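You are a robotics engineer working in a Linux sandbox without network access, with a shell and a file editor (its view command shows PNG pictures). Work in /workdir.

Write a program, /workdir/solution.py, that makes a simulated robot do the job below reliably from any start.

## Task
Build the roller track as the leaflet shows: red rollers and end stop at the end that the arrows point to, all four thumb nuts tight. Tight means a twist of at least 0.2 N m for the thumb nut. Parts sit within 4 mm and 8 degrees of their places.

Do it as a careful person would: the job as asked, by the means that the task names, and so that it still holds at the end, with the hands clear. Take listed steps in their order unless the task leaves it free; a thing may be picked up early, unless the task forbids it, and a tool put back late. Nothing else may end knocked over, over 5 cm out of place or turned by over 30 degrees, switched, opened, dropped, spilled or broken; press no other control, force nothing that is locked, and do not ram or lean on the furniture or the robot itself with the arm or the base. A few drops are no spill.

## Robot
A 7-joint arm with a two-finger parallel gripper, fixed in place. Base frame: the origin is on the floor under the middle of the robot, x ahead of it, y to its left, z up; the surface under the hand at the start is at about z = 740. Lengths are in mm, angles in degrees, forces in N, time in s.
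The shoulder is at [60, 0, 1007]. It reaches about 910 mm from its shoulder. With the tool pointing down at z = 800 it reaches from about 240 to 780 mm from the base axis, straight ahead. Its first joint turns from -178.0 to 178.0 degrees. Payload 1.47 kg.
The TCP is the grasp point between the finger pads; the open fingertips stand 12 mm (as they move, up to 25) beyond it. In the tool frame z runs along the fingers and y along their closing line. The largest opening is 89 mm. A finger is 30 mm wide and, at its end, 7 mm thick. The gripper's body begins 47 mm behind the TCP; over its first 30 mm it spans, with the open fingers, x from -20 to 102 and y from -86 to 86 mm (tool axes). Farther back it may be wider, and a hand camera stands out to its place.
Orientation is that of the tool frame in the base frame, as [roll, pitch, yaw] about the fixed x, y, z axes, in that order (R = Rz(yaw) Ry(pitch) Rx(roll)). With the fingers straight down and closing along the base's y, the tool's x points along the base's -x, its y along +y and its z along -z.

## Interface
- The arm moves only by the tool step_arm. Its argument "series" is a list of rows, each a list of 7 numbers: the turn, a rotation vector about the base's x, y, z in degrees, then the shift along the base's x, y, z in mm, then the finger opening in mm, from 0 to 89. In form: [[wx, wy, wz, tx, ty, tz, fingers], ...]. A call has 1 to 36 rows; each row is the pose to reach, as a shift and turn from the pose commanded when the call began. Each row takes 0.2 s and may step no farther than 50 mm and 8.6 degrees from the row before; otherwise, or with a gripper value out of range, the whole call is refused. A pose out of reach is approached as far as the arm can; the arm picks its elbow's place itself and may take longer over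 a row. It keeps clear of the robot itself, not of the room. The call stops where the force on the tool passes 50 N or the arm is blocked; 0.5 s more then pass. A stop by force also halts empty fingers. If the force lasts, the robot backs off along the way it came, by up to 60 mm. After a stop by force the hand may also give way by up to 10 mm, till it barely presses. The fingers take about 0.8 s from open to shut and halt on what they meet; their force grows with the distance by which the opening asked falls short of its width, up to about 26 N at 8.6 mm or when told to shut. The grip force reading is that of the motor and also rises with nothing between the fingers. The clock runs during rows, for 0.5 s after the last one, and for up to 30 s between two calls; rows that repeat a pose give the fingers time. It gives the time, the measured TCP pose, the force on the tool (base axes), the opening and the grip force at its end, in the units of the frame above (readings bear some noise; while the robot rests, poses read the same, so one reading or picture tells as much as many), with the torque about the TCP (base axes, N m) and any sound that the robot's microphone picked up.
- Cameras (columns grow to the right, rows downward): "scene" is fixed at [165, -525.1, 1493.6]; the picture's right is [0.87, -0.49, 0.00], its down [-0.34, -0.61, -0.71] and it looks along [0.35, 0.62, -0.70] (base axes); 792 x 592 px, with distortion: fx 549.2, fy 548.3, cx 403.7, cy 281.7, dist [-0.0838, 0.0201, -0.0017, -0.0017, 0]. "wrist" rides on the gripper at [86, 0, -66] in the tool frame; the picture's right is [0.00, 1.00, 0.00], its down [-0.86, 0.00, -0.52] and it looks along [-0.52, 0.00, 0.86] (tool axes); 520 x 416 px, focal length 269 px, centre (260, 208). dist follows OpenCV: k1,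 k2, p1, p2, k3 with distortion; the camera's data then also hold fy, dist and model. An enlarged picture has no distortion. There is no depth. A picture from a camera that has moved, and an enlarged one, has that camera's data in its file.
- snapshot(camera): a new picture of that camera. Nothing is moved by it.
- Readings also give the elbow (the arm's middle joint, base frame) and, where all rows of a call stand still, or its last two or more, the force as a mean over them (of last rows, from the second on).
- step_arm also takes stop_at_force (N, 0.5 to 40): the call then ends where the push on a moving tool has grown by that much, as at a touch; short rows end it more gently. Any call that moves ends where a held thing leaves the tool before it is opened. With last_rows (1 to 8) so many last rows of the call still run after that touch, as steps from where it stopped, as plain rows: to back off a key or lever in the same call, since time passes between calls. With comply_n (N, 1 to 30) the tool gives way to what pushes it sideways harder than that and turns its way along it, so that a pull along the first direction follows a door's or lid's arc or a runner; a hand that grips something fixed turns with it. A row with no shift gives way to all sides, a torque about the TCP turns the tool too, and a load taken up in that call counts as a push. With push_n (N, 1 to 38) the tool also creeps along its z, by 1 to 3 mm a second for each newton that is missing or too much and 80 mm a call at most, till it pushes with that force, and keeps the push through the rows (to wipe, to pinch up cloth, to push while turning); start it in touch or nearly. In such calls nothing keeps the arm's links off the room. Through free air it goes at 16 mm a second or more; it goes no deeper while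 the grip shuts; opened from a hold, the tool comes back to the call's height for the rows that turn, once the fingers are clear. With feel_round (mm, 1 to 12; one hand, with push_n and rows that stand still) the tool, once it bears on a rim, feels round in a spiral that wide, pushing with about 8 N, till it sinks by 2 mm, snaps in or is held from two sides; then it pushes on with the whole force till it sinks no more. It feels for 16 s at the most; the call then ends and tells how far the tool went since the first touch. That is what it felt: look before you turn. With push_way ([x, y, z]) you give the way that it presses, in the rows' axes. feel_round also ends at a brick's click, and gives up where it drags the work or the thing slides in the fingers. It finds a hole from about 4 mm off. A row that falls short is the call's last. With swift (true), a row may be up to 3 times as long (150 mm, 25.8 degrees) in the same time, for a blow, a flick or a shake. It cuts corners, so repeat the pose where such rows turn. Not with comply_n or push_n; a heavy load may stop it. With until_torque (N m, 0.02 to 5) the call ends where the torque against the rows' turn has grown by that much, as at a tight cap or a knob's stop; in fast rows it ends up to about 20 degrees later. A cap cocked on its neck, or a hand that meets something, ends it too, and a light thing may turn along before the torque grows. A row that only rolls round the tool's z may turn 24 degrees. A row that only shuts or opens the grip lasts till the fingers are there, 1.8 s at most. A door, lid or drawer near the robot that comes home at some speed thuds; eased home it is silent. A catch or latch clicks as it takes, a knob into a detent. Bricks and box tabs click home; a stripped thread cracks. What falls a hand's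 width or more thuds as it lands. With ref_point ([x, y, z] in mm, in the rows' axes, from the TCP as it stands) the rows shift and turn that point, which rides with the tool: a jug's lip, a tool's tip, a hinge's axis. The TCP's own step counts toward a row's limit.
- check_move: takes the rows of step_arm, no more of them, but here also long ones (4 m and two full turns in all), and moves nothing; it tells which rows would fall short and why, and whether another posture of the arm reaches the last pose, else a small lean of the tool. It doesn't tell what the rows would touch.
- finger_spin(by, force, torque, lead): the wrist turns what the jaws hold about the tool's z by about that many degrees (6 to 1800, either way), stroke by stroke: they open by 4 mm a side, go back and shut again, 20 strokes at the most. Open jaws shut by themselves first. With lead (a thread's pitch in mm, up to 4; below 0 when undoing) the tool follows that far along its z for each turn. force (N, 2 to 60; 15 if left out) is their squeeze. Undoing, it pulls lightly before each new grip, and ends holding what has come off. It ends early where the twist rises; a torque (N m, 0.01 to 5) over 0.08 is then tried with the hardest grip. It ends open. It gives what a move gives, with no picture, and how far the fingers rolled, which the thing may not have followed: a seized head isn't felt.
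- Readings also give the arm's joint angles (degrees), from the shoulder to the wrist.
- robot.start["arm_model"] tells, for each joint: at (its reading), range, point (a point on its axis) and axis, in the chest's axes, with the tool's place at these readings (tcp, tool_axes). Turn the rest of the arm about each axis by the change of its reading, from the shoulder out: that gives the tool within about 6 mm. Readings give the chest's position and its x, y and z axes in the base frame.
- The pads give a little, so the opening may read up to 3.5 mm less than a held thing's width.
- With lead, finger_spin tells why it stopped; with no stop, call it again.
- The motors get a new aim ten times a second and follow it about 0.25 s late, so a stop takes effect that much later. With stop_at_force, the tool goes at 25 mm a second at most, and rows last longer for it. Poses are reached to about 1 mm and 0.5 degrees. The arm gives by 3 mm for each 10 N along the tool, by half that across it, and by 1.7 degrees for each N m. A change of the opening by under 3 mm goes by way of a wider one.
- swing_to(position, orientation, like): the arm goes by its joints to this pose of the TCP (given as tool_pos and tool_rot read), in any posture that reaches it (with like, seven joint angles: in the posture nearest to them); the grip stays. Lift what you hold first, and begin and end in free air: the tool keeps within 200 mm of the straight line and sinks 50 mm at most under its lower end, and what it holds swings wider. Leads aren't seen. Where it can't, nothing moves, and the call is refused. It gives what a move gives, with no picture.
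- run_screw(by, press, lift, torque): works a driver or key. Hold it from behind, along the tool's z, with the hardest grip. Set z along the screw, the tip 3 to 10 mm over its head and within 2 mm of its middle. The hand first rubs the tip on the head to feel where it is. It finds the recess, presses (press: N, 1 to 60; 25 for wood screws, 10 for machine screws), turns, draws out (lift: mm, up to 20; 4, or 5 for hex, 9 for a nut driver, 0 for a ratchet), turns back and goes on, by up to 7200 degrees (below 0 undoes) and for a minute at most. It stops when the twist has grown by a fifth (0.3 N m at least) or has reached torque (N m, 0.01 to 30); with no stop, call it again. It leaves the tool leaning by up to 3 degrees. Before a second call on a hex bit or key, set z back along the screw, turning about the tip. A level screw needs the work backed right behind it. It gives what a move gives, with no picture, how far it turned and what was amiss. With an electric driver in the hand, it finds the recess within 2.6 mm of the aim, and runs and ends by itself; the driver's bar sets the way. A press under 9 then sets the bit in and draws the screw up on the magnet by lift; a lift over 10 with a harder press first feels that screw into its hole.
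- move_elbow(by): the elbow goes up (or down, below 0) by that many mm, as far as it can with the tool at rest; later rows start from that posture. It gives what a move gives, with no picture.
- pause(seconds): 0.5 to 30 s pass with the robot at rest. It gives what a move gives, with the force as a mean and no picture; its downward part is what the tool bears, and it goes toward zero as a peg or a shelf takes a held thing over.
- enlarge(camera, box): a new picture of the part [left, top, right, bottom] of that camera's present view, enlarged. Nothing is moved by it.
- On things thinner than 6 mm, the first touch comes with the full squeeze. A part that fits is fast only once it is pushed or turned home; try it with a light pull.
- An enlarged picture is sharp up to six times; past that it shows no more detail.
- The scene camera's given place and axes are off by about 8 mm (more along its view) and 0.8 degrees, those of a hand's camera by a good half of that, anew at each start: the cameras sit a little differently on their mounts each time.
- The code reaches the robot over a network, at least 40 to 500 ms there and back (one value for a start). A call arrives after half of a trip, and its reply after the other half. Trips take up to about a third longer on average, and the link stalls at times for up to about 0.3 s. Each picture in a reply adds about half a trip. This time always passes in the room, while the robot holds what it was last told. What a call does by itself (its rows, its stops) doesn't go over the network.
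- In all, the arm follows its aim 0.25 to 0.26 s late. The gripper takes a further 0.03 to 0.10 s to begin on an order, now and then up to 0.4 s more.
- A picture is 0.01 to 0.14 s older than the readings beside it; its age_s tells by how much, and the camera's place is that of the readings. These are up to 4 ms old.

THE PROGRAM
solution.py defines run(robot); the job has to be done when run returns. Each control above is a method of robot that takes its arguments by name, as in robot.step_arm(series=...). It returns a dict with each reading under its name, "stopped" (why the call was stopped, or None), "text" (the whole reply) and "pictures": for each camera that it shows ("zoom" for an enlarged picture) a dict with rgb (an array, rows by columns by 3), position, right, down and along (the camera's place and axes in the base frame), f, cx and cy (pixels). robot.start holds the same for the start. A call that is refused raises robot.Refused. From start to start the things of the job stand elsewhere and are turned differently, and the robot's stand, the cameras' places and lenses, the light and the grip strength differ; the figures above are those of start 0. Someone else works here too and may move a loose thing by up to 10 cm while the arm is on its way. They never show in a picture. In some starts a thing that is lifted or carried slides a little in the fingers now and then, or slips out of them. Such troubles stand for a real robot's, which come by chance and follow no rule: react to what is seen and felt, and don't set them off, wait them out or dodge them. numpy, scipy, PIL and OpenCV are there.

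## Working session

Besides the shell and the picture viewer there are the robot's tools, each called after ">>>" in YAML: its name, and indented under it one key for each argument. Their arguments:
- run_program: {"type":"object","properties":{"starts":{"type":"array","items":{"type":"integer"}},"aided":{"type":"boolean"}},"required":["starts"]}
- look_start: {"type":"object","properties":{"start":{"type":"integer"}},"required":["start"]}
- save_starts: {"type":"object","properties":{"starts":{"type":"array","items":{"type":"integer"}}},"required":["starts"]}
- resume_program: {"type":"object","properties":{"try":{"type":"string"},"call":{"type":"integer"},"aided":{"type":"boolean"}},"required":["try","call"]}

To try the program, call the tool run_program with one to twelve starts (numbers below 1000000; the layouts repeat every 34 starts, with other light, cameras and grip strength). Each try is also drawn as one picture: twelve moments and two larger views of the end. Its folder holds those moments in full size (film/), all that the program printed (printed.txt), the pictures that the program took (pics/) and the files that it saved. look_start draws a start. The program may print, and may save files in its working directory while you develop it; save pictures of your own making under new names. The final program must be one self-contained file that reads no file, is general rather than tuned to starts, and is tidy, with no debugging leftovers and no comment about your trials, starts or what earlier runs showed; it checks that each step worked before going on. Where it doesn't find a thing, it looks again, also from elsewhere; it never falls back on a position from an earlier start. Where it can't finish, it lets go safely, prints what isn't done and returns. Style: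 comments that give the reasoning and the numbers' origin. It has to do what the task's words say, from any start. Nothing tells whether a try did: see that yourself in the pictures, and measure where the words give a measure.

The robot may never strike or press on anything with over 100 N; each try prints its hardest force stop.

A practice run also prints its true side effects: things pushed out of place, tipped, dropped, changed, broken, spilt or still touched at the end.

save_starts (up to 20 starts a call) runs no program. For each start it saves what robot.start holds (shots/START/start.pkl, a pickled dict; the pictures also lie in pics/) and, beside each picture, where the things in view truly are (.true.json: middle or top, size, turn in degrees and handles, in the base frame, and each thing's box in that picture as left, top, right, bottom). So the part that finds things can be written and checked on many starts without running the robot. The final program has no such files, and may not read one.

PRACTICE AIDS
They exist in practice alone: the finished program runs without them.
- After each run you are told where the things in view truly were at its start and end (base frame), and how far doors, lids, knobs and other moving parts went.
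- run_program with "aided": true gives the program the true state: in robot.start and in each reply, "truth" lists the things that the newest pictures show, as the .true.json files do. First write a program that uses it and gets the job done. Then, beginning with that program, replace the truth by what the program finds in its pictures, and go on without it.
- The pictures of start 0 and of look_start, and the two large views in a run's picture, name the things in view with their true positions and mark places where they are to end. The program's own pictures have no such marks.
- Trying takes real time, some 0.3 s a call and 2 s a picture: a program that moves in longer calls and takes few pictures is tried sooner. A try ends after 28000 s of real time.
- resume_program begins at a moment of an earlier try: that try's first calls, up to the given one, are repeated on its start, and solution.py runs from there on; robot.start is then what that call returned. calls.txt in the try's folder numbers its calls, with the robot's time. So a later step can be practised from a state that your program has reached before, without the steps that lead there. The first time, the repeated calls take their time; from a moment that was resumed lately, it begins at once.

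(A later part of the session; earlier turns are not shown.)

```bash
cd /workdir && cat src/p3_vision.py
```

```text
# Colours as ranges of (brightness, log red/green, log green/blue), all relative to the table top,
# which takes out the light and the camera's cast.
COLOURS = {
    "grey": [((0.5, 1.3), (-0.2, 0.02), (-0.35, -0.11))],
    "black": [((0.0, 0.58), (-0.2, 0.02), (-0.35, -0.04))],
    "blue": [((0.2, 1.5), (-1.5, -0.28), (-1.2, -0.35))],
    "red": [((0.2, 1.3), (0.5, 2.0), (-0.2, 0.2))],
    "orange": [((0.35, 1.5), (0.3, 0.85), (0.22, 1.0))],
    "yellow": [((0.4, 1.7), (-0.05, 0.28), (0.4, 2.0))],
    "brass": [((0.25, 2.5), (-0.08, 0.35), (0.25, 2.0)), ((1.35, 2.5), (-0.12, 0.2), (-0.22, 0.25))],
    "white": [((1.05, 2.5), (-0.15, 0.03), (-0.3, -0.08))],
    "steel": [((0.62, 2.5), (-0.15, 0.1), (-0.3, -0.08))],
    "paper": [((1.0, 2.5), (-0.15, 0.03), (-0.3, -0.05))],
}


MOUNT_SPREAD = np.array([4, 4, 5, 0.5, 0.5, 0.5])


class View:
    """One picture of the hand camera, with the mount's error taken out."""

    def __init__(self, picture, opening, eyes):
        self.eyes = eyes
        self.rgb = cv2.GaussianBlur(picture["rgb"].astype(np.float32), (0, 0), 0.7)
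        self.size = np.array(self.rgb.shape[1::-1])
        self.f, self.centre = picture["f"], np.array([picture["cx"], picture["cy"]]) - 0.5
        self.given = np.eye(4)
        self.given[:3, :3] = Rotation.from_matrix(np.c_[picture["right"], picture["down"], picture["along"]]).as_matrix()
        self.given[:3, 3] = picture["position"]
        self.tool = self.given @ inv(MOUNT)
        self.opening = opening
        self.cache = {}

    @property
    def camera(self):
        return self.given @ self.eyes.mount_error

    def project(self, points):
        local = apply(inv(self.camera), points)
        return local[..., :2] / local[..., 2:].clip(1) * self.f + self.centre

    def sample(self, image, pixels, how=cv2.INTER_LINEAR):
        pixels = np.asarray(pixels, np.float32)
        rows = pixels.reshape(-1, pixels.shape[-2], 2)
        return cv2.remap(image, rows, None, how).reshape(pixels.shape[:-1] + image.shape[2:])

    def free(self):
        """1 where the picture shows the room, 0 at its border and on the fingers."""
        margin = 1.0 if self.eyes.calibrated else 7.0
        if ("free", margin) not in self.cache:
            mask = np.zeros(self.rgb.shape[:2], np.uint8)
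            mask[4:-4, 4:-4] = 1
            for low, high in hand_boxes(self.opening):
                corners = self.project(apply(self.tool, grid(*zip(low - margin, high + margin))))
                cv2.fillConvexPoly(mask, cv2.convexHull(corners.astype(np.int32)), 0)
            self.cache["free", margin] = mask
        return self.cache["free", margin]

    def shows(self, points, others=()):
        """Which of these points are in sight, given other (shape, pose) things in the way."""
        pixels = self.project(points)
        seen = self.sample(self.free(), pixels, cv2.INTER_NEAREST) > 0
        for shape, pose in others:
            corners = self.project(apply(pose, grid(*zip(shape.low - 1, shape.high + 1))))
            behind = seen & (pixels > corners.min(0)).all(1) & (pixels < corners.max(0)).all(1)
            if behind.any():
                back = inv(pose)
                seen[behind] = ~shape.hides(apply(back, points[behind]), apply(back, self.camera[:3, 3]), 1.0)
        return seen

    def coloured(self, colour):
        """+1 where the picture has this colour, -1 where not, 0 where nothing is seen."""
        if "tones" not in self.cache:
            ratio = (self.rgb + 8) / (self.eyes.table_colour + 8)
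            logs = np.log(ratio)
            self.cache["tones"] = ratio.mean(2), logs[..., 0] - logs[..., 1], logs[..., 1] - logs[..., 2]
        if colour not in self.cache:
            hit = np.any([np.all([(tone > low) & (tone < high) for tone, (low, high) in zip(self.cache["tones"], ranges)], 0)
                          for ranges in COLOURS[colour]], 0)
            self.cache[colour] = np.where(hit, 1, -1).astype(np.float32)
        return self.cache[colour] * self.free()

    def grain(self, blur):
        """Edge direction as a doubled angle, of length near 1 on any clear edge, dark or bright."""
        blur = max(0.6, round(blur * 2) / 2)
        if blur not in self.cache:
            smooth = cv2.GaussianBlur(self.rgb, (0, 0), blur)
            level = smooth.mean(2, keepdims=True) + 25
            gy, gx = (g / level for g in np.gradient(smooth, axis=(0, 1)))
            xx, yy, xy = (gx * gx).sum(2), (gy * gy).sum(2), (gx * gy).sum(2)
            faint = (0.07 / np.hypot(blur, 1)) ** 2
            self.cache[blur] = (np.dstack([xx - yy, 2 * xy]) / (xx + yy + faint)[..., None]).astype(np.float32)
        return self.cache[blur]

    def edge_offsets(self, pixels, normals, reach):
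        """Distance along each normal to the clearest near edge, and whether there is one."""
        steps = np.arange(-int(reach) - 3, int(reach) + 4)
        along = normals[:, ::-1] * (-1, 1)
        across = steps[None, :, None] * normals[:, None]
        profile = np.mean([self.sample(self.rgb, (pixels + side * along)[:, None] + across, cv2.INTER_CUBIC)
                           for side in (-1, 0, 1)], 0)
        slope = np.linalg.norm(profile[:, 2:] - profile[:, :-2], axis=2)
        contrast = (slope / (profile[:, 1:-1].mean(2) + 25))[:, 1:-1]
        peak = (slope[:, 1:-1] >= slope[:, 2:]) & (slope[:, 1:-1] > slope[:, :-2]) & (contrast > 0.05)
        score = peak * contrast.clip(max=0.5) ** 0.7 * np.exp(-0.5 * (steps[2:-2] / (0.6 * reach)) ** 2)
        rows, best = np.arange(len(pixels)), score.argmax(1)
        before, at, after = (slope[rows, best + i] for i in range(3))
        return steps[best + 2] + 0.5 * (before - after) / np.minimum(before - 2 * at + after, -1e-6), score[rows, best] > 0


class Trace:
    """The edges of one shape that one view can see."""

    def __init__(self, view, shape, pose, others=(), offset=np.eye(4)):
        self.view = view
        eye = apply(inv(pose @ offset), view.camera[:3, 3])
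        points = shape.contour(eye)
        keep = view.shows(apply(pose @ offset, points), others)
        if shape is not LEAFLET:
            keep &= ~shape.hides(points, eye, -0.3)
        self.points, self.tangents = apply(offset, points[keep]), shape.edges[keep, 3:6] @ offset[:3, :3].T

    def linear(self, pose):
        """Pixels, edge normals, pixels per mm, and how the pixels move with the part and the camera."""
        into = inv(self.view.camera) @ pose
        local = apply(into, self.points)
        depth = local[:, 2:].clip(1)
        scale = self.view.f / depth
        by_local = np.zeros((len(local), 2, 3))
        by_local[:, 0, 0] = by_local[:, 1, 1] = 1
        by_local[:, :, 2] = -local[:, :2] / depth
        by_local *= scale[..., None]
        by_shift = by_local @ into[:3, :3]
        by_part = np.concatenate([by_shift, np.radians(np.cross(self.points[:, None], by_shift))], 2)
        by_camera = -np.concatenate([by_local, np.radians(np.cross(local[:, None], by_local))], 2)
        tangents = np.einsum("nij,nj->ni", by_shift, self.tangents)
        normals = tangents[:, ::-1] * (-1, 1) / (np.linalg.norm(tangents, axis=1, keepdims=True) + 1e-9)
        return local[:, :2] * scale + self.view.centre, normals, np.median(scale), by_part, by_camera

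    def agreement(self, pose, moves, blur_mm):
        """Summed agreement of model and picture edges for each small move of the part."""
        pixels, normals, scale, by_part, _ = self.linear(pose)
        grain = self.view.sample(self.view.grain(blur_mm * scale), pixels + np.einsum("nij,mj->mni", by_part, moves))
        return grain[..., 0] @ (normals[:, 0] ** 2 - normals[:, 1] ** 2) + grain[..., 1] @ (2 * normals.prod(1))


def traces_of(views, shape, pose, others):
    """The traces of a shape, or of a rigid group given as a list of (shape, offset)."""
    group = shape if isinstance(shape, list) else [(shape, np.eye(4))]
    traces = []
    for i, (member, offset) in enumerate(group):
        rest = list(others) + [(other, pose @ place) for j, (other, place) in enumerate(group) if j != i]
        traces += [Trace(view, member, pose, rest, offset) for view in views]
    return [trace for trace in traces if len(trace.points) >= 8]


def moved(pose, move):
    return pose @ frame(move[:3], move[3:])


def search(views, shape, pose, spans, others=(), step=1.5):
    """The best pose on a grid of shifts (mm) and turns (degrees) about the part's own axes."""
    traces = traces_of(views, shape, pose, others)
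    if not traces:
        return pose
    turn_step = np.degrees(1.3 * step / max(np.abs(t.points).max() for t in traces))
    axes = [np.linspace(-span, span, 2 * int(np.ceil(span / size)) + 1)
            for span, size in zip(spans, [step] * 3 + [turn_step] * 3)]
    moves = np.stack(np.meshgrid(*axes), -1).reshape(-1, 6)
    score = np.concatenate([sum(t.agreement(pose, some, 0.5 * step) for t in traces)
                            for some in np.array_split(moves, len(moves) // 2000 + 1)])
    return moved(pose, moves[score.argmax()])


def refine(views, shape, pose, freedom, others=(), reaches=(2.5, 1.5, 1.0, 0.7), mount_freedom=0.0):
    """Robust least squares of model edges on picture edges.

    Freedom is how far each of the part's six moves may be expected to go; mount_freedom the same
    for the camera on its mount. Reaches are the distances in mm within which edges are sought.
    """
    spread = np.maximum(np.r_[freedom, np.broadcast_to(mount_freedom, 6)], 1e-4)
    total = np.zeros(12)
    eyes = views[0].eyes
    for reach in reaches:
        rows, gaps, widths = [], [], []
        for trace in traces_of(views, shape, pose, others):
            pixels, normals, scale, by_part, by_camera = trace.linear(pose)
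            width = max(reach * scale, 2.0)
            offsets, found = trace.view.edge_offsets(pixels, normals, width)
            # An edge is placed to about 0.4 pixels, and the model is true to about 0.2 mm.
            noise = np.hypot(0.4, 0.2 * scale)
            rows.append(np.einsum("ni,nij->nj", normals, np.concatenate([by_part, by_camera], 2))[found] / noise)
            gaps.append(offsets[found] / noise)
            widths.append(np.full(found.sum(), 0.4 * width / noise))
        if not rows:
            break
        rows, gaps, widths = np.vstack(rows), np.concatenate(gaps), np.concatenate(widths)
        step = np.zeros(12)
        for _ in range(5):
            # Neighbouring samples share their errors, so ten count as one.
            weights = 0.1 / (1 + ((gaps - rows @ step) / widths) ** 2) ** 2
            step = np.linalg.solve(rows.T @ (weights[:, None] * rows) + np.diag(spread ** -2.0),
                                   rows.T @ (weights * gaps) - total / spread ** 2)
        total += step
        pose = moved(pose, step[:6])
        if np.any(mount_freedom):
            eyes.mount_error = moved(eyes.mount_error, step[6:])
    return pose


def judge(views, shape, pose, others=()):
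    """How well edges and colour agree with the part being there (each up to 1), and the share in sight."""
    traces = traces_of(views, shape, pose, others)
    core = apply(pose, shape.core)
    seen = np.array([view.shows(core, others) for view in views])
    if not traces or not seen.any():
        return 0.0, 0.0, 0.0
    edges = sum(t.agreement(pose, np.zeros((1, 6)), 0.3)[0] for t in traces) / sum(len(t.points) for t in traces)
    colours = np.array([view.sample(view.coloured(shape.colour), view.project(core)) for view in views])
    return float(edges), float((colours[seen] > 0).mean()), float(seen.any(0).mean())


def blobs(views, shape, rest, centre, radius, most):
    """Poses, best first, at which the part's outline covers its colour and little else.

    Rest is the part's pose lying at the origin's x and y. The pictures are mapped onto the level of
    the part's middle, where its outline has its true size.
    """
    cell = 3.0
    core = apply(rest, shape.core)
    xs, ys = (np.arange(c - radius, c + radius, cell) for c in centre[:2])
    plane = grid(xs, ys, [core[:, 2].mean()]).reshape(len(xs), len(ys), 3)
    maps = np.array([view.sample(view.coloured(shape.colour), view.project(plane)) for view in views])
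    level = maps.sum(0) / np.maximum(np.abs(maps).sum(0), 1)
    corners = apply(rest, shape.hull if shape is not LEAFLET else grid([-210, 210], [0, 60], [0]))[:, :2]
    low, high = corners.min(0), corners.max(0)
    if shape in (PLAIN, BRAKE):
        low[0], high[0] = -36, 36
    half = int(np.linalg.norm(np.maximum(-low, high) + 14) / cell) + 1
    cells = grid(*[np.arange(-half, half + 1) * cell] * 2, [0])
    if shape is LEAFLET:
        yaws = np.arange(-126, -53, 3)
    elif shape in (NUT, SENSOR) and abs(rest[2, 2]) > 0.9:
        yaws = [0]
    else:
        yaws = np.arange(0, 180, 2.5 if high[0] > 100 else 6)
    scores = []
    for yaw in yaws:
        local = apply(flat(0, 0, 0, -yaw), cells)[:, :2]
        outside = np.maximum(low - local, local - high).max(1)
        if len(yaws) == 1:
            outside = np.linalg.norm(local, axis=1) - high[0]
        inner, outer = outside < -1.5, (outside > 5) & (outside < 14)
        if shape is LEAFLET:
            outer &= local[:, 1] < 15
        kernel = (inner / inner.sum() - outer / outer.sum()) / 2
        scores.append(cv2.filter2D(level, -1, kernel.reshape(2 * half + 1, -1), borderType=cv2.BORDER_CONSTANT))
    scores = np.array(scores)
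    best, which = scores.max(0), scores.argmax(0)
    poses = []
    while len(poses) < most and best.max() > 0.25:
        i, j = np.unravel_index(best.argmax(), best.shape)
        spot = flat(xs[i], ys[j], 0, yaws[which[i, j]])
        poses.append(spot @ rest)
        near = np.abs(apply(inv(spot), plane)[..., :2])
        best[(near < (0.8 * (high - low)).clip(20)).all(2)] = 0
    return poses


def along_arrows(views, base):
    """The base's pose, turned if need be so that its x runs the way the arrows point."""
    barbs = grid([33, 35, 37, 39], [-70.3, -60.7, 60.7, 70.3], [PLATE_TOP])
    ways = [base, base @ flat(0, 0, 0, 180)]
    yellow = [sum(view.sample(view.coloured("yellow"), view.project(apply(way, barbs))).sum() for view in views)
              for way in ways]
    log("arrows", yellow)  #dbg
    return ways[int(np.argmax(yellow))]


class Eyes:
    def __init__(self):
        self.mount_error = np.eye(4)
        self.calibrated = False
        self.table_colour = None

    def learn_table_colour(self, views, table):
        """The table is the commonest colour on the work surface in front of the robot."""
        points = grid(np.arange(400, 760, 6), np.arange(-450, 450, 6), [table])
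        colours = np.vstack([view.sample(view.rgb, view.project(points))[view.shows(points)] for view in views])
        tones = -np.diff(np.log(colours + 8), axis=1)
        counts, a, b = np.histogram2d(*tones.T, bins=np.arange(-1, 1, 0.02))
        i, j = np.unravel_index(cv2.GaussianBlur(counts, (0, 0), 1).argmax(), counts.shape)
        self.table_colour = np.median(colours[np.linalg.norm(tones - (a[i] + 0.01, b[j] + 0.01), axis=1) < 0.04], 0)

    def calibrate(self, views, base):
        """Finds the camera's error on its mount, and the base's pose, from views of the base.

        The error shifts the base by up to 15 mm in a picture, more than lies between neighbouring
        edges. So each view is first fitted alone, and these fits give the start for the joint one.
        """
        marks = grid([-120, 0, 120], [-60, 60], [PLATE_TOP])
        seen = []
        for view in views:
            alone = search([view], BASE, base, (18, 18, 12, 0, 0, 2), step=3)
            alone = refine([view], BASE, alone, (5, 5, 5, 1, 1, 1), reaches=(4, 3, 2, 1.5))
            seen.append(view.project(apply(alone, marks)))

        def misfit(x):
            self.mount_error = frame(x[4:7], x[7:])
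            points = apply(base @ flat(*x[:4]), marks)
            gaps = [(view.project(points) - pixels).ravel() * 250 / view.f for view, pixels in zip(views, seen)]
            return np.r_[np.concatenate(gaps), x[2] / 3, x[4:] / MOUNT_SPREAD]

        x = least_squares(misfit, np.zeros(10), loss="soft_l1").x
        self.mount_error = frame(x[4:7], x[7:])
        return refine(views, BASE, base @ flat(*x[:4]), (5, 5, 1, 0, 0, 1), reaches=(2.5, 2, 1.5, 1, 0.7, 0.7),
                      mount_freedom=MOUNT_SPREAD)
```

```bash
cd /workdir && cat src/p4_arm.py src/p5_bench.py
```

```text
class Trouble(Exception):
    """A step went wrong in a way that a fresh look and another go may mend."""


class Arm:
    def __init__(self, robot):
        self.robot, self.reading = robot, robot.start
        self.kinematics = Kinematics(robot.start)
        self.opening = 89
        # Rows count from the commanded pose. The arm lands about 0.5 mm beside it, anew with each
        # move, so goals are measured from the aim: making up for the last miss would add a second.
        self.aim = self.pose

    @property
    def pose(self):
        pose = frame(self.reading["tool_pos"])
        pose[:3, :3] = Rotation.from_euler("xyz", self.reading["tool_rot"], degrees=True).as_matrix()
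        return pose

    @property
    def width(self):
        return self.reading["grip_width"]

    def rows(self, rows, **options):
        """Runs rows of (turn, shift); tells whether they ran to their end."""
        self.reading = self.robot.step_arm(series=[[*map(float, row), float(self.opening)] for row in rows], **options)
        goal = frame(turn=rows[-1][:3]) @ self.aim
        goal[:3, 3] = self.aim[:3, 3] + rows[-1][3:]
        return self.arrived(goal)

    def arrived(self, goal):
        self.aim = self.pose if self.reading["stopped"] else goal
        return not self.reading["stopped"]

    def move(self, goal, step=40.0, **options):
        """A straight move, in rows of at most this many mm."""
        turn, shift = turn_of(goal @ inv(self.aim)), goal[:3, 3] - self.aim[:3, 3]
        count = int(np.clip(np.ceil(max(np.linalg.norm(shift) / step, np.linalg.norm(turn) / 8)), 1, 36))
        return self.rows([np.r_[turn, shift] * (i + 1) / count for i in range(count)], **options)

    def roll(self, by, step=23.5, **options):
        """Turns the tool about its own axis, clockwise as seen from above."""
        count = int(np.ceil(abs(by) / step))
        return self.rows([np.r_[self.aim[:3, 2] * by * (i + 1) / count, 0, 0, 0] for i in range(count)], **options)

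    def load(self):
        """The upward force on the tool, as a mean over rows that stand still."""
        self.rows([np.zeros(6)] * 4)
        return self.reading["mean force"][2]

    def twist(self, pose):
        """How far the wrist is rolled, clockwise, from the middle of its range."""
        x, y = pose[:2, 3] - self.kinematics.shoulder[:2]
        return (np.degrees(np.arctan2(y, x)) - yaw_of(pose) + 180) % 360 - 180

    def swing(self, goal, joints):
        angles = Rotation.from_matrix(goal[:3, :3]).as_euler("xyz", degrees=True)
        self.reading = self.robot.swing_to(position=goal[:3, 3].tolist(), orientation=angles.tolist(), like=joints.tolist())
        return self.arrived(goal)

    def fingers(self, opening):
        if opening != self.opening:
            self.opening = opening
            self.rows([np.zeros(6)])

    def within_reach(self, pose, most=200):
        """The pose, drawn toward the shoulder as far as the arm needs, and its joint angles."""
        for pull in range(0, most + 1, 10):
            joints = self.kinematics.posture(self.drawn_in(pose, pull))
            if joints is not None:
                return self.drawn_in(pose, pull), joints
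        return None, None

    def drawn_in(self, pose, by):
        way = self.kinematics.shoulder[:2] - pose[:2, 3]
        return flat(*way * by / np.linalg.norm(way), 0) @ pose
TABLE = 740.0
COUNTS = {RAIL: 2, BAR: 2, BRAKE: 2, PLAIN: 6, STOP: 1, BRIDGE: 1, SENSOR: 1, NUT: 4}
ROLLERS, ROUND = (PLAIN, BRAKE), (NUT, SENSOR)
RACK_HEIGHT = 19.0


class Part:
    def __init__(self, shape, pose, seat=None):
        self.shape, self.pose, self.seat = shape, pose, seat


class Bench:
    """What is known of the table: the track so far, the loose parts, and what stands around them."""

    def __init__(self, robot):
        self.robot, self.arm, self.eyes = robot, Arm(robot), Eyes()
        self.base = None
        self.fixtures, self.loose = [], []
        self.mounted = []  # poses in the base's frame
        self.held = None  # pose in the tool's frame

    def track(self):
        return [(BASE, np.eye(4))] + [(part.shape, part.pose) for part in self.mounted]

    def things(self, but=None):
        track = [] if self.base is None else [(shape, self.base @ place) for shape, place in self.track()]
        return track + [(part.shape, part.pose) for part in self.loose if part is not but]

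    def room(self, tool, opening, held=None, but=None, enough=15.0):
        """Least distance of the hand, and of what it holds, from the table and all on it."""
        bodies = [(hand(opening), tool)] + ([(held.shape, tool @ held.pose)] if held else [])
        least = min(enough, *(apply(pose, shape.hull)[:, 2].min() - TABLE for shape, pose in bodies))
        for body, thing in itertools.product(bodies, self.things(but) + self.fixtures):
            least = clearance(*body, *thing, least)
        return least

    def look(self, at=None, zoom=2.0):
        """A picture of the hand camera; with a point given, an enlarged one about that point."""
        view = View(self.robot.snapshot(camera="wrist")["pictures"]["wrist"], self.arm.width, self.eyes)
        if at is None:
            return [view]
        half = view.size / zoom / 2
        centre = np.clip(view.project(at), half, view.size - half)
        picture = self.robot.enlarge(camera="wrist", box=np.r_[centre - half, centre + half].tolist())["pictures"]["zoom"]
        return [view, View(picture, self.arm.width, self.eyes)]

    def lowest(self, tool):
        points = apply(tool, hand(self.arm.opening).hull)
        if self.held:
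            points = np.vstack([points, apply(tool @ self.held.pose, self.held.shape.hull)])
        return points[:, 2].min()

    def above(self, tool, level):
        """The pose raised until all that the arm carries is so high over the table, and within reach."""
        return self.arm.within_reach(raised(tool, max(0, TABLE + level - self.lowest(tool))))

    def swing_room(self, a, b):
        count = int(np.abs(b - a).max() / 4) + 2
        poses = [self.arm.kinematics.forward(joints)[0] for joints in np.linspace(a, b, count)]
        return min(self.room(pose, self.arm.opening, self.held) for pose in poses)

    def travel(self, goal):
        """Brings the hand over the goal by the lowest clear way."""
        arm, here = self.arm, self.arm.aim
        # A swing turns the joints evenly. Where a long part would sweep the leaflet, it goes by way
        # of a pose nearer the robot.
        for level, detour in itertools.product((80, 100, 125, 150, 200, 280), (0, 70, 140)):
            stops = [self.above(here, level), self.above(goal, level)]
            if any(pose is None for pose, _ in stops):
                continue
            if detour:
                middle = arm.kinematics.forward((stops[0][1] + stops[1][1]) / 2)[0]
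                stops.insert(1, self.above(arm.drawn_in(middle, detour), level))
            if stops[1][0] is not None and all(self.swing_room(a[1], b[1]) >= 12 for a, b in zip(stops, stops[1:])):
                break
        else:
            raise Trouble("no clear way")
        log("travel", level, detour, stops[-1][0][:3, 3], yaw_of(stops[-1][0]))  #dbg
        self.rise(stops[0][0])
        for pose, joints in stops[1:]:
            if not arm.swing(pose, joints):
                raise Trouble("stopped on the way")

    def rise(self, goal):
        if gap(goal, self.arm.pose)[0] > 3 and not self.arm.move(goal, 25):
            raise Trouble("stopped on the way up")

    def view_from(self, point, yaw, distance, slant):
        """Takes the camera to look at a point, if the arm can get it there."""
        pose, _ = self.arm.within_reach(aimed(point, yaw, distance, slant), 120)
        if pose is None or self.room(pose, self.arm.opening, enough=30) < 30:
            return False
        self.travel(pose)
        return True

    def overview(self, x=520):
        self.arm.fingers(89)
        sides = (330, 0, -330) if self.arm.pose[1, 3] > 0 else (-330, 0, 330)
        return [self.look()[0] for y in sides if self.view_from((x, y, TABLE), 0, 490, 0)]

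    def settle(self, views, shape, pose, others=(), slack=1.0):
        """Fits a part that lies flat near this pose."""
        long = shape.high[0] > 100
        turn = 0 if shape in ROUND else 2.5 if long else 6
        spans = np.array([(40 if shape is RAIL else 15) if long else 9, 7 + 6 * (shape.high[1] > 50), 0, 0, 0, turn])
        pose = search(views, shape, pose, spans * slack, others, step=2)
        return refine(views, shape, pose, (5, 5, 0.5, 0, 0, turn), others)

    def first_look(self):
        views = self.overview()
        self.eyes.learn_table_colour(views, TABLE)
        table = flat(0, 0, TABLE)
        for pose in blobs(views, LEAFLET, table, (700, 0), 420, 1):
            pose = self.settle(views, LEAFLET, pose)
            self.fixtures = [(LEAFLET, pose), (SPOOLS, pose)]
        bases = [self.settle(views, BASE, pose) for pose in blobs(views, BASE, table, (560, 0), 500, 3)]
        self.base = max(bases, key=lambda pose: sum(judge(views, BASE, pose)[:2]))
        middle, close = self.base[:3, 3] + (0, 0, 20), []
        for yaw, distance, slant in ((-90, 330, 5), (-110, 220, 35), (0, 260, -5), (110, 220, 35), (90, 330, 5)):
            if self.view_from(middle, yaw, distance, slant):
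                close += self.look(middle)
        for _ in range(2):
            self.base = along_arrows(close, self.eyes.calibrate(close, self.base))
        self.eyes.calibrated = True
        log("base", self.base[:3, 3], yaw_of(self.base), judge(close, BASE, self.base), len(close), self.eyes.mount_error[:3, 3], turn_of(self.eyes.mount_error))  #dbg
        self.take_stock(views + close[::2])

    def take_stock(self, views):
        """Finds the loose parts; where two claim one spot, the better fit has it."""
        self.loose, found = [], []
        track = self.things()
        for shape, count in COUNTS.items():
            rest = flat(0, 0, TABLE + RACK_HEIGHT * (shape in ROLLERS))
            for pose in blobs(views[:3], shape, rest, self.base[:2, 3], 620, count + 5):
                pose = self.settle(views[:3], shape, pose, track)
                edges, colour, _ = judge(views[:3], shape, pose, track)
                log("  cand", shape.name, pose[:3, 3], edges, colour, error(shape, pose))  #dbg
                if edges > 0.3 and colour > 0.6:
                    found.append((edges + 0.3 * colour, Part(shape, pose)))
        for _, part in sorted(found, key=lambda entry: -entry[0]):
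            have = sum(other.shape is part.shape for other in self.loose + self.mounted)
            if have < COUNTS[part.shape] and all(clearance(part.shape, part.pose, *thing, 1) > -3 for thing in self.things()):
                self.loose.append(part)
        log("stock", [(part.shape.name, error(part.shape, part.pose)[:2].round().tolist()) for part in self.loose])  #dbg

    def fit_track(self, views, others=()):
        """The base's pose in these pictures; the camera's own place is only known to 0.3 mm."""
        return refine(views, self.track(), self.base, (1, 1, 0.5, 0, 0, 0.4), others, reaches=(2, 1.5, 1, 0.7))

    def inspect(self):
        """Measures each mounted part anew; returns those that are not at their seats."""
        self.arm.fingers(89)
        views = []
        for x, yaw in ((-60, -90), (60, -90), (0, 60)):
            spot = apply(self.base, (x, 0, BAR_TOP))
            if self.view_from(spot, yaw, 260, 10):
                views += self.look(spot)
        self.base = refine(views, BASE, self.base, (2, 2, 0.3, 0, 0, 1), self.things()[1:], reaches=(3, 2, 1.5, 1))
        amiss = []
        for part in self.mounted:
            others = [(BASE, self.base)] + [(p.shape, self.base @ p.pose) for p in self.mounted if p is not part]
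            pose = refine(views, part.shape, self.base @ part.pose, (2, 2, 1, 0, 0.3, 1 * (part.shape not in ROUND)), others)
            edges, colour, _ = judge(views, part.shape, pose, others)
            part.pose = inv(self.base) @ pose
            log("inspect", part.shape.name, edges, colour, part.pose[:3, 3] - part.seat[:3, 3], turn_of(inv(part.seat) @ part.pose), error(part.shape, pose))  #dbg
            if edges < 0.3 or gap(part.pose, part.seat)[0] > 3:
                amiss.append(part)
        keep(views[:2], self.things())  #dbg
        return amiss
```

```bash
cd /workdir && cat src/p6_job.py; cat dev/hooks.py dev/build.py solution.py
```

```text
# For each part: the width between the pads, how high over its origin the fingertips go, and how far
# over its seat it first meets its stud, peg or notch.
WIDTH = {RAIL: 18, BAR: 18, PLAIN: 22, BRAKE: 22, NUT: 26, STOP: 24, BRIDGE: 28, SENSOR: 24}
TIP = {RAIL: 9, BAR: 4.5, PLAIN: -4.5, BRAKE: -4.5, NUT: 4, STOP: 3.5, BRIDGE: 36, SENSOR: 14}
ENTRY = {RAIL: 55, BAR: 25, PLAIN: 12, BRAKE: 12, NUT: 9, STOP: 11, BRIDGE: 11, SENSOR: 10}
STROKE, THREAD_PITCH, TIGHT = 140, 1.25, 0.2


def grasps(shape):
    """Tool poses in the part's frame with their costs: upright and in the middle is best."""
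    offsets = (0, -12, 12, -25, 25) if shape in (RAIL, BAR) else (0,) if shape in ROUND else (0, -10, 10)
    yaws = range(0, 360, 15) if shape in ROUND else (0, 180)
    rolls = (0, *range(-40, 0, 5), *range(5, 41, 5)) if shape in ROLLERS else (0,)
    pitches = (0,) if shape is NUT else (0, -4, 4, -8, 8, -14, 14, -20, 20)
    for offset, yaw, roll, pitch in itertools.product(offsets, yaws, rolls, pitches):
        tip = TIP[shape] + 12 * abs(np.sin(np.radians(pitch))) * (shape not in ROLLERS) + abs(roll) / 30
        lean = flat(offset, 0, 0, yaw) @ frame(turn=(roll, 0, 0)) @ frame((0, 0, tip), (0, pitch, 0))
        yield abs(offset) / 4 + abs(roll) / 3 + abs(pitch), lean @ DOWN @ frame((0, 0, -fingertip(WIDTH[shape])))


def in_hand(shape, pose):
    """A part's pose in the tool's frame, with the turn that a round part doesn't show taken out."""
    axes = pose[:3, :3].copy()
    if shape in ROLLERS:
        axes[:, 1] = np.cross((0, 0, -1), axes[:, 0])
        axes[:, 2] = np.cross(axes[:, 0], axes[:, 1])
    elif shape in ROUND:
        axes[:, 1] = np.cross(axes[:, 2], (1, 0, 0))
        axes[:, 0] = np.cross(axes[:, 1], axes[:, 2])
    pose = pose.copy()
    pose[:3, :3] = axes / np.linalg.norm(axes, axis=0)
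    return pose


class Job(Bench):
    def seatings(self, held, seat):
        """The seat, turned in each way that the part fits it and the hand can bring it; roomiest first."""
        ways = []
        for yaw in range(0, 360, 15) if held.shape in ROUND else (0, 180):
            turned = seat @ flat(0, 0, 0, yaw)
            tool = self.base @ turned @ inv(held.pose)
            if all(self.arm.kinematics.posture(raised(tool, up), 34) is not None for up in (0, ENTRY[held.shape] + 6)):
                room = self.room(tool, WIDTH[held.shape] + 5, enough=3)
                # A nut starts with the wrist wound back, so that one stroke takes it onto the thread.
                wanted = -STROKE if held.shape is NUT else self.arm.twist(self.arm.aim)
                if room > 0.5:
                    ways.append((abs(self.arm.twist(tool) - wanted) / 200 - room, turned))
        return [turned for _, turned in sorted(ways, key=lambda way: way[0])]

    def plan_grasp(self, part, seat):
        """The cheapest grasp that is in reach and clear of the neighbours, here and at the seat."""
        shape, best = part.shape, None
        turn = lambda grasp: abs(self.arm.twist(part.pose @ grasp) - self.arm.twist(self.arm.aim)) / 200
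        for cost, grasp in sorted(((cost + turn(grasp), grasp) for cost, grasp in grasps(shape)), key=lambda g: g[0]):
            if best and cost >= best[0]:
                break
            tool = part.pose @ grasp
            if any(self.arm.kinematics.posture(raised(tool, up), 36) is None for up in (0, 30)):
                continue
            # The gap left between the fingers and the part counts as room, too.
            room, opening = max((min(spare / 2, self.room(tool, WIDTH[shape] + spare, but=part, enough=6) + 0.5), WIDTH[shape] + spare)
                                for spare in (12, 8, 5))
            cost += 4 * (4 - min(room, 4))
            if room > 1 and (not best or cost < best[0]) and self.seatings(Part(shape, in_hand(shape, inv(grasp))), seat):
                best = cost, grasp, opening
        if not best:
            raise Trouble(f"no grasp on the {shape.name}")
        log("grasp", best[0], best[2], best[1][:3, 3], turn_of(best[1] @ DOWN))  #dbg
        return best[1:]

    def check(self, part, slack):
        """Measures a loose part anew from where the hand is."""
        views, others = self.look(), self.things(part)
        pose = self.settle(views, part.shape, part.pose, others, slack)
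        edges, colour, seen = judge(views, part.shape, pose, others)
        log("check", part.shape.name, edges, colour, seen, "moved", (inv(part.pose) @ pose)[:3, 3], turn_of(inv(part.pose) @ pose), "err", error(part.shape, pose))  #dbg
        keep(views, [(part.shape, pose)])  #dbg
        if edges < 0.3 or colour < 0.5:
            raise Trouble(f"the {part.shape.name} is not where it was")
        part.pose = pose

    def pick(self, part, seat):
        arm, shape = self.arm, part.shape
        grasp, _ = self.plan_grasp(part, seat)
        self.travel(part.pose @ grasp)
        self.check(part, 1.0)
        grasp, arm.opening = self.plan_grasp(part, seat)
        tool = part.pose @ grasp
        back = frame((0, 0, -(shape.high[2] - TIP[shape]) - 6))
        if not arm.move(tool @ back, 20):
            raise Trouble("stopped over the part")
        self.check(part, 0.3)
        tool = part.pose @ grasp
        if not arm.move(tool, 5, stop_at_force=6):
            raise Trouble("the fingers met something")
        arm.fingers(0)
        if not -4 < arm.width - WIDTH[shape] < 1.5:
            raise Trouble(f"missed the {shape.name}")
        arm.opening = 0
        self.loose.remove(part)
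        self.held = Part(shape, in_hand(shape, inv(arm.pose) @ part.pose))
        arm.move(raised(arm.aim, 16), 8)

    def measure(self, slack):
        """Measures the held part and the track in one picture, so that the camera's errors cancel."""
        views, held = self.look(), self.held
        tool, shape = views[0].tool, held.shape
        pose = tool @ held.pose
        if slack:
            pose = search(views, shape, pose, np.array([10, 0, 6, 0, 6, 0]) * slack, step=1)
        pose = refine(views, shape, pose, (1.5, 0.7, 1.5, 0.3 * (shape not in ROLLERS), 2, 0.7 * (shape not in ROUND)), reaches=(1.5, 1, 0.7, 0.5))
        base = self.fit_track(views, [(shape, pose)])
        log("measure", judge(views, shape, pose), "slid", (inv(tool @ held.pose) @ pose)[:3, 3], turn_of(inv(tool @ held.pose) @ pose), "base", (inv(self.base) @ base)[:3, 3], turn_of(inv(self.base) @ base)[2], "err", error(shape, pose))  #dbg
        keep(views, [(shape, pose)] + [(s, base @ p) for s, p in self.track()])  #dbg
        held.pose = inv(tool) @ pose
        return tool, base

    def offer(self, seat):
        """Brings the held part just over its seat; returns the tool's pose for it seated."""
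        arm, held = self.arm, self.held
        seat = self.seatings(held, seat)[0]
        self.travel(self.base @ seat @ inv(held.pose))
        for slack in (1, 0, 0, 0):
            tool, base = self.measure(slack)
            seated = base @ seat @ inv(held.pose)
            hover = raised(seated, ENTRY[held.shape] + 4)
            distance, angle = gap(arm.aim, hover)
            if not arm.move(hover, 10):
                raise Trouble("met something over the seat")
            if distance < 1.5 and angle < 0.6:
                break
        return seat, seated

    def lower(self, seated, entry):
        """Lowers the part till it bears; tells how far over its seat it stopped."""
        depths = np.r_[2:11:2, np.arange(15, entry, 5), np.arange(max(12, entry), entry + 9, 2)]
        self.arm.rows([(0, 0, 0, 0, 0, -depth) for depth in depths], stop_at_force=5)
        short = self.arm.pose[2, 3] - seated[2, 3]
        log("lower", short, self.arm.reading["force"], self.arm.reading["moment"], (inv(seated) @ self.arm.pose)[:3, 3])  #dbg
        return short

    def sweep(self):
        """The range of the wrist's roll, about its present one, in which the hand clears everything."""
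        arm, ends = self.arm, []
        now = arm.twist(arm.aim)
        for way in (-1, 1):
            end = now
            while way * end < STROKE - 5 and self.room(arm.aim @ flat(0, 0, 0, end + 10 * way - now), 34, enough=5) >= 5:
                end += 10 * way
            ends.append(end)
        return ends

    def start_thread(self):
        """Turns the nut onto its stud under a light push, and tries it with a light pull."""
        arm = self.arm
        axis = flat(*(arm.aim @ self.held.pose)[:3, 3])
        by = min(self.sweep()[1] - arm.twist(arm.aim), 170)
        arm.move(raised(arm.aim, -0.8))
        arm.move(axis @ flat(0, 0, -THREAD_PITCH * by / 360, -by) @ inv(axis) @ arm.aim, until_torque=0.2)
        arm.move(raised(arm.aim, 2.5))
        pull = -arm.load()
        arm.move(raised(arm.aim, -2.0))
        log("thread", by, pull)  #dbg
        return pull > 2

    def tighten(self, seat):
        arm = self.arm
        stud = (self.base @ seat)[:2, 3]
        first, last = self.sweep()
        level = arm.aim[2, 3]
        bottom = self.base[2, 3] + BAR_TOP + TIP[NUT] + fingertip(WIDTH[NUT])

        def regrip():
            arm.fingers(34)
            arm.move(flat(*stud, max(level, bottom), yaw_of(arm.aim)) @ DOWN)
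            arm.roll(first - arm.twist(arm.aim) - 0.1)
            arm.fingers(0)
            if abs(arm.width - WIDTH[NUT]) > 3:
                raise Trouble("the nut is gone")

        turned = 0
        while turned < 3300:
            regrip()
            free = arm.roll(last - first, until_torque=0.15)
            turned += arm.twist(arm.aim) - first
            level -= THREAD_PITCH * (arm.twist(arm.aim) - first) / 360
            if not free:
                break
        log("run down", turned, first, last, level - bottom)  #dbg
        for wanted in (0.27, 0.27, 0.24, 0.24, 0.22, 0.22):
            regrip()
            arm.roll(min(90, last - first - 40), 5)
            arm.fingers(34)
            arm.fingers(0)
            felt = not arm.roll(45, 1.5, until_torque=float(np.clip(wanted - arm.reading["moment"][2], 0.1, 0.5)))
            log("twist", wanted, felt)  #dbg
            if felt:
                return
        raise Trouble("the nut is not tight")

    def put(self, seat):
        arm, shape = self.arm, self.held.shape
        for _ in range(4):
            turned, seated = self.offer(seat)
            short = self.lower(seated, ENTRY[shape])
            if self.start_thread() if shape is NUT else short < 2.5:
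                break
            arm.move(raised(arm.aim, ENTRY[shape] + 5 - short), 8)
        else:
            raise Trouble(f"the {shape.name} does not go in")
        self.held = None
        if shape is NUT:
            self.tighten(turned)
        arm.fingers(WIDTH[shape] + (8 if shape in ROUND else 5))
        arm.move(raised(arm.aim, 45), 15)
        views = self.look()
        base = self.fit_track(views, [(shape, self.base @ turned)])
        pose = refine(views, shape, base @ turned, (2, 2, 1, 0, 0.5, 1 * (shape not in ROUND)), self.things())
        log("seated", judge(views, shape, pose, self.things()), (inv(base @ turned) @ pose)[:3, 3], turn_of(inv(base @ turned) @ pose), "err", error(shape, pose))  #dbg
        keep(views, [(shape, pose)] + [(s, base @ p) for s, p in self.track()])  #dbg
        self.mounted.append(Part(shape, inv(base) @ pose, turned))

    def seats(self, shape):
        """The free seats for a kind of part, in the base's frame."""
        sides = sorted((-STUD_Y, STUD_Y), key=lambda y: -np.linalg.norm(apply(self.base, (0, y, 0))[:2]))
        if shape in (RAIL, BAR):
            seats = [flat(0, y, PLATE_TOP if shape is RAIL else RAIL_TOP) for y in sides]
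        elif shape in ROLLERS:
            seats = [flat((i - 3.5) * NOTCH_PITCH, 0, AXLE_HEIGHT, 90) for i in (range(6) if shape is PLAIN else (7, 6))]
        elif shape is NUT:
            seats = [flat(x, y, BAR_TOP) for y in sides for x in (-STUD_X, STUD_X)]
        elif shape is SENSOR:
            seats = [flat(*apply(part.pose, (0, 0, 40))) for part in self.mounted if part.shape is BRIDGE]
        else:
            way = 1 if shape is STOP else -1
            a, b = (apply(bar.pose, (way * np.sign(bar.pose[0, 0]) * PEG_X, 0, 0))[:2] for bar in self.mounted if bar.shape is BAR)
            log("pegs", a, b, np.linalg.norm(a - b))  #dbg
            seats = [flat(*(a + b) / 2, BAR_TOP, np.degrees(np.arctan2(*(a - b)[::-1])))]
        return [seat for seat in seats if all(gap(seat, part.seat)[0] > 8 for part in self.mounted)]

    def mount(self, shapes):
        """Mounts the nearest loose part of these kinds."""
        part = min((part for part in self.loose if part.shape in shapes and self.seats(part.shape)), key=lambda part: np.linalg.norm(part.pose[:2, 3]))
        seat = self.seats(part.shape)[0]
        log("=====", len(self.mounted), part.shape.name, DEV["n"]); save_state(self)  #dbg
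        self.pick(part, seat)
        self.put(seat)

    def build(self):
        for shapes in ((RAIL,), ROLLERS, (BAR,), (NUT,), (BRIDGE,), (SENSOR,), (STOP,)):
            if shapes == (BRIDGE,) and self.seats(BRIDGE):
                self.inspect()
            while any(self.seats(shape) for shape in shapes):
                self.mount(shapes)
        self.inspect()
# ---- development hooks
import pickle, time, os
np.set_printoptions(precision=2, suppress=True, linewidth=250)
DEV = dict(file=None, truth=[], n=0, pics=0, t=0, kept=0)
def _fmt(a):
    if isinstance(a, (float, np.floating)): return '%.2f' % a
    if isinstance(a, tuple): return '(' + ' '.join(map(_fmt, a)) + ')'
    return str(a)
def log(*a):
    s = ' '.join(map(_fmt, a))
    if DEV['file'] is None: print(s)
    else: DEV['file'].write(s + '\n'); DEV['file'].flush()
def error(shape, pose):
    name = {'red roller': 'brake roller'}.get(shape.name, shape.name)
    c = apply(pose, (shape.low + shape.high) / 2)
    ts = [t for t in DEV['truth'] if t['name'] == name]
    if not ts: return np.full(4, np.nan)
    t = min(ts, key=lambda t: np.linalg.norm(c - t['centre']))
    return np.r_[c - t['centre'], (yaw_of(pose) - t['yaw'] + 45) % 90 - 45].round(1)
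def keep(views, things):
    if DEV['file'] is None: return
    v = views[-1]; im = cv2.resize(v.rgb.clip(0, 255).astype('u1'), None, fx=1.5, fy=1.5, interpolation=cv2.INTER_CUBIC)
    for i, (sh, pose) in enumerate(things):
        t = Trace(v, sh, pose, things[:i] + things[i + 1:])
        if len(t.points):
            for q in v.project(apply(pose, t.points)): cv2.circle(im, tuple(np.int32(((q + .5) * 1.5 - .5) * 8)), 5, (255, 0, 255) if i == 0 else (0, 255, 0), -1, cv2.LINE_AA, 3)
    cv2.putText(im, str(DEV['n']), (5, 20), 0, .6, (255, 0, 0), 2)
    cv2.imwrite('fit/%04d.jpg' % DEV['n'], im[..., ::-1])
PLAINKEYS = ('t','tool_pos','tool_rot','force','mean force','moment','grip_width','grasp_force','joint angles','elbow','chest position','chest axes',"joints allow a turn about the tool's z of")
class Recorder:
    def __init__(s, robot):
        s.r = robot; s.start = robot.start; s.Refused = robot.Refused
        DEV['file'] = open('dev.log', 'w'); DEV['truth'] = robot.start.get('truth', []); os.makedirs('fit', exist_ok=True)
        s.f = open('calls.pkl', 'wb'); pickle.dump(('start', {}, robot.start), s.f)
    def __getattr__(s, name):
        def call(**k):
            r = getattr(s.r, name)(**k); DEV['n'] += 1
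            pickle.dump((name, k, r), s.f); s.f.flush()
            if r.get('truth'): DEV['truth'] = r['truth']
            if 'tool_pos' in r:
                extra = [l[:28] if l.startswith('stopped in row') and 'as much as was asked' in l else l for l in r['text'].split('\n') if l.split(':')[0] not in PLAINKEYS and not l.startswith('truth')]
                last = np.round(k['series'][-1], 1).tolist() if 'series' in k else ''
                log('   #%d' % DEV['n'], name[:5], last, 't', r['t'], r['tool_pos'], r['tool_rot'], 'F', r['force'], 'g', r['grip_width'], r['grasp_force'], *extra)
            return r
        return call
SHAPES = [BASE, RAIL, BAR, NUT, PLAIN, BRAKE, SENSOR, STOP, BRIDGE, LEAFLET, SPOOLS]
class _P(pickle.Pickler):
    def persistent_id(s, o):
        if isinstance(o, Shape): return o.name
        if isinstance(o, Recorder): return 'robot'
def save_state(job, extra=None):
    with open('state_%04d.pkl' % DEV['n'], 'wb') as f: _P(f).dump((job.__dict__, extra))
def load_state(path, robot):
    class U(pickle.Unpickler):
        def persistent_load(s, pid): return robot if pid == 'robot' else [x for x in SHAPES if x.name == pid][0]
    d, extra = U(open(path, 'rb')).load(); job = Job.__new__(Job); job.__dict__.update(d)
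    DEV['n'] = int(path[-8:-4])
    return job, extra
def calls(folder):
    out = []
    with open(folder + '/calls.pkl', 'rb') as f:
        while True:
            try: out.append(pickle.load(f))
            except Exception: return out
import glob,sys
src='\n\n'.join(open(f).read().rstrip()+'\n' for f in sorted(glob.glob('/workdir/src/p*.py')))
open('/workdir/dev/core.py','w').write(src+'\n\n'+open('/workdir/dev/hooks.py').read())
import sys
sys.path.insert(0, '/workdir/dev')
from core import *
import traceback
def run(robot):
    job = Job(Recorder(robot))
    try:
        job.first_look()
        job.build()
    except Exception as e:
        log(traceback.format_exc()); print('failed', e)
```

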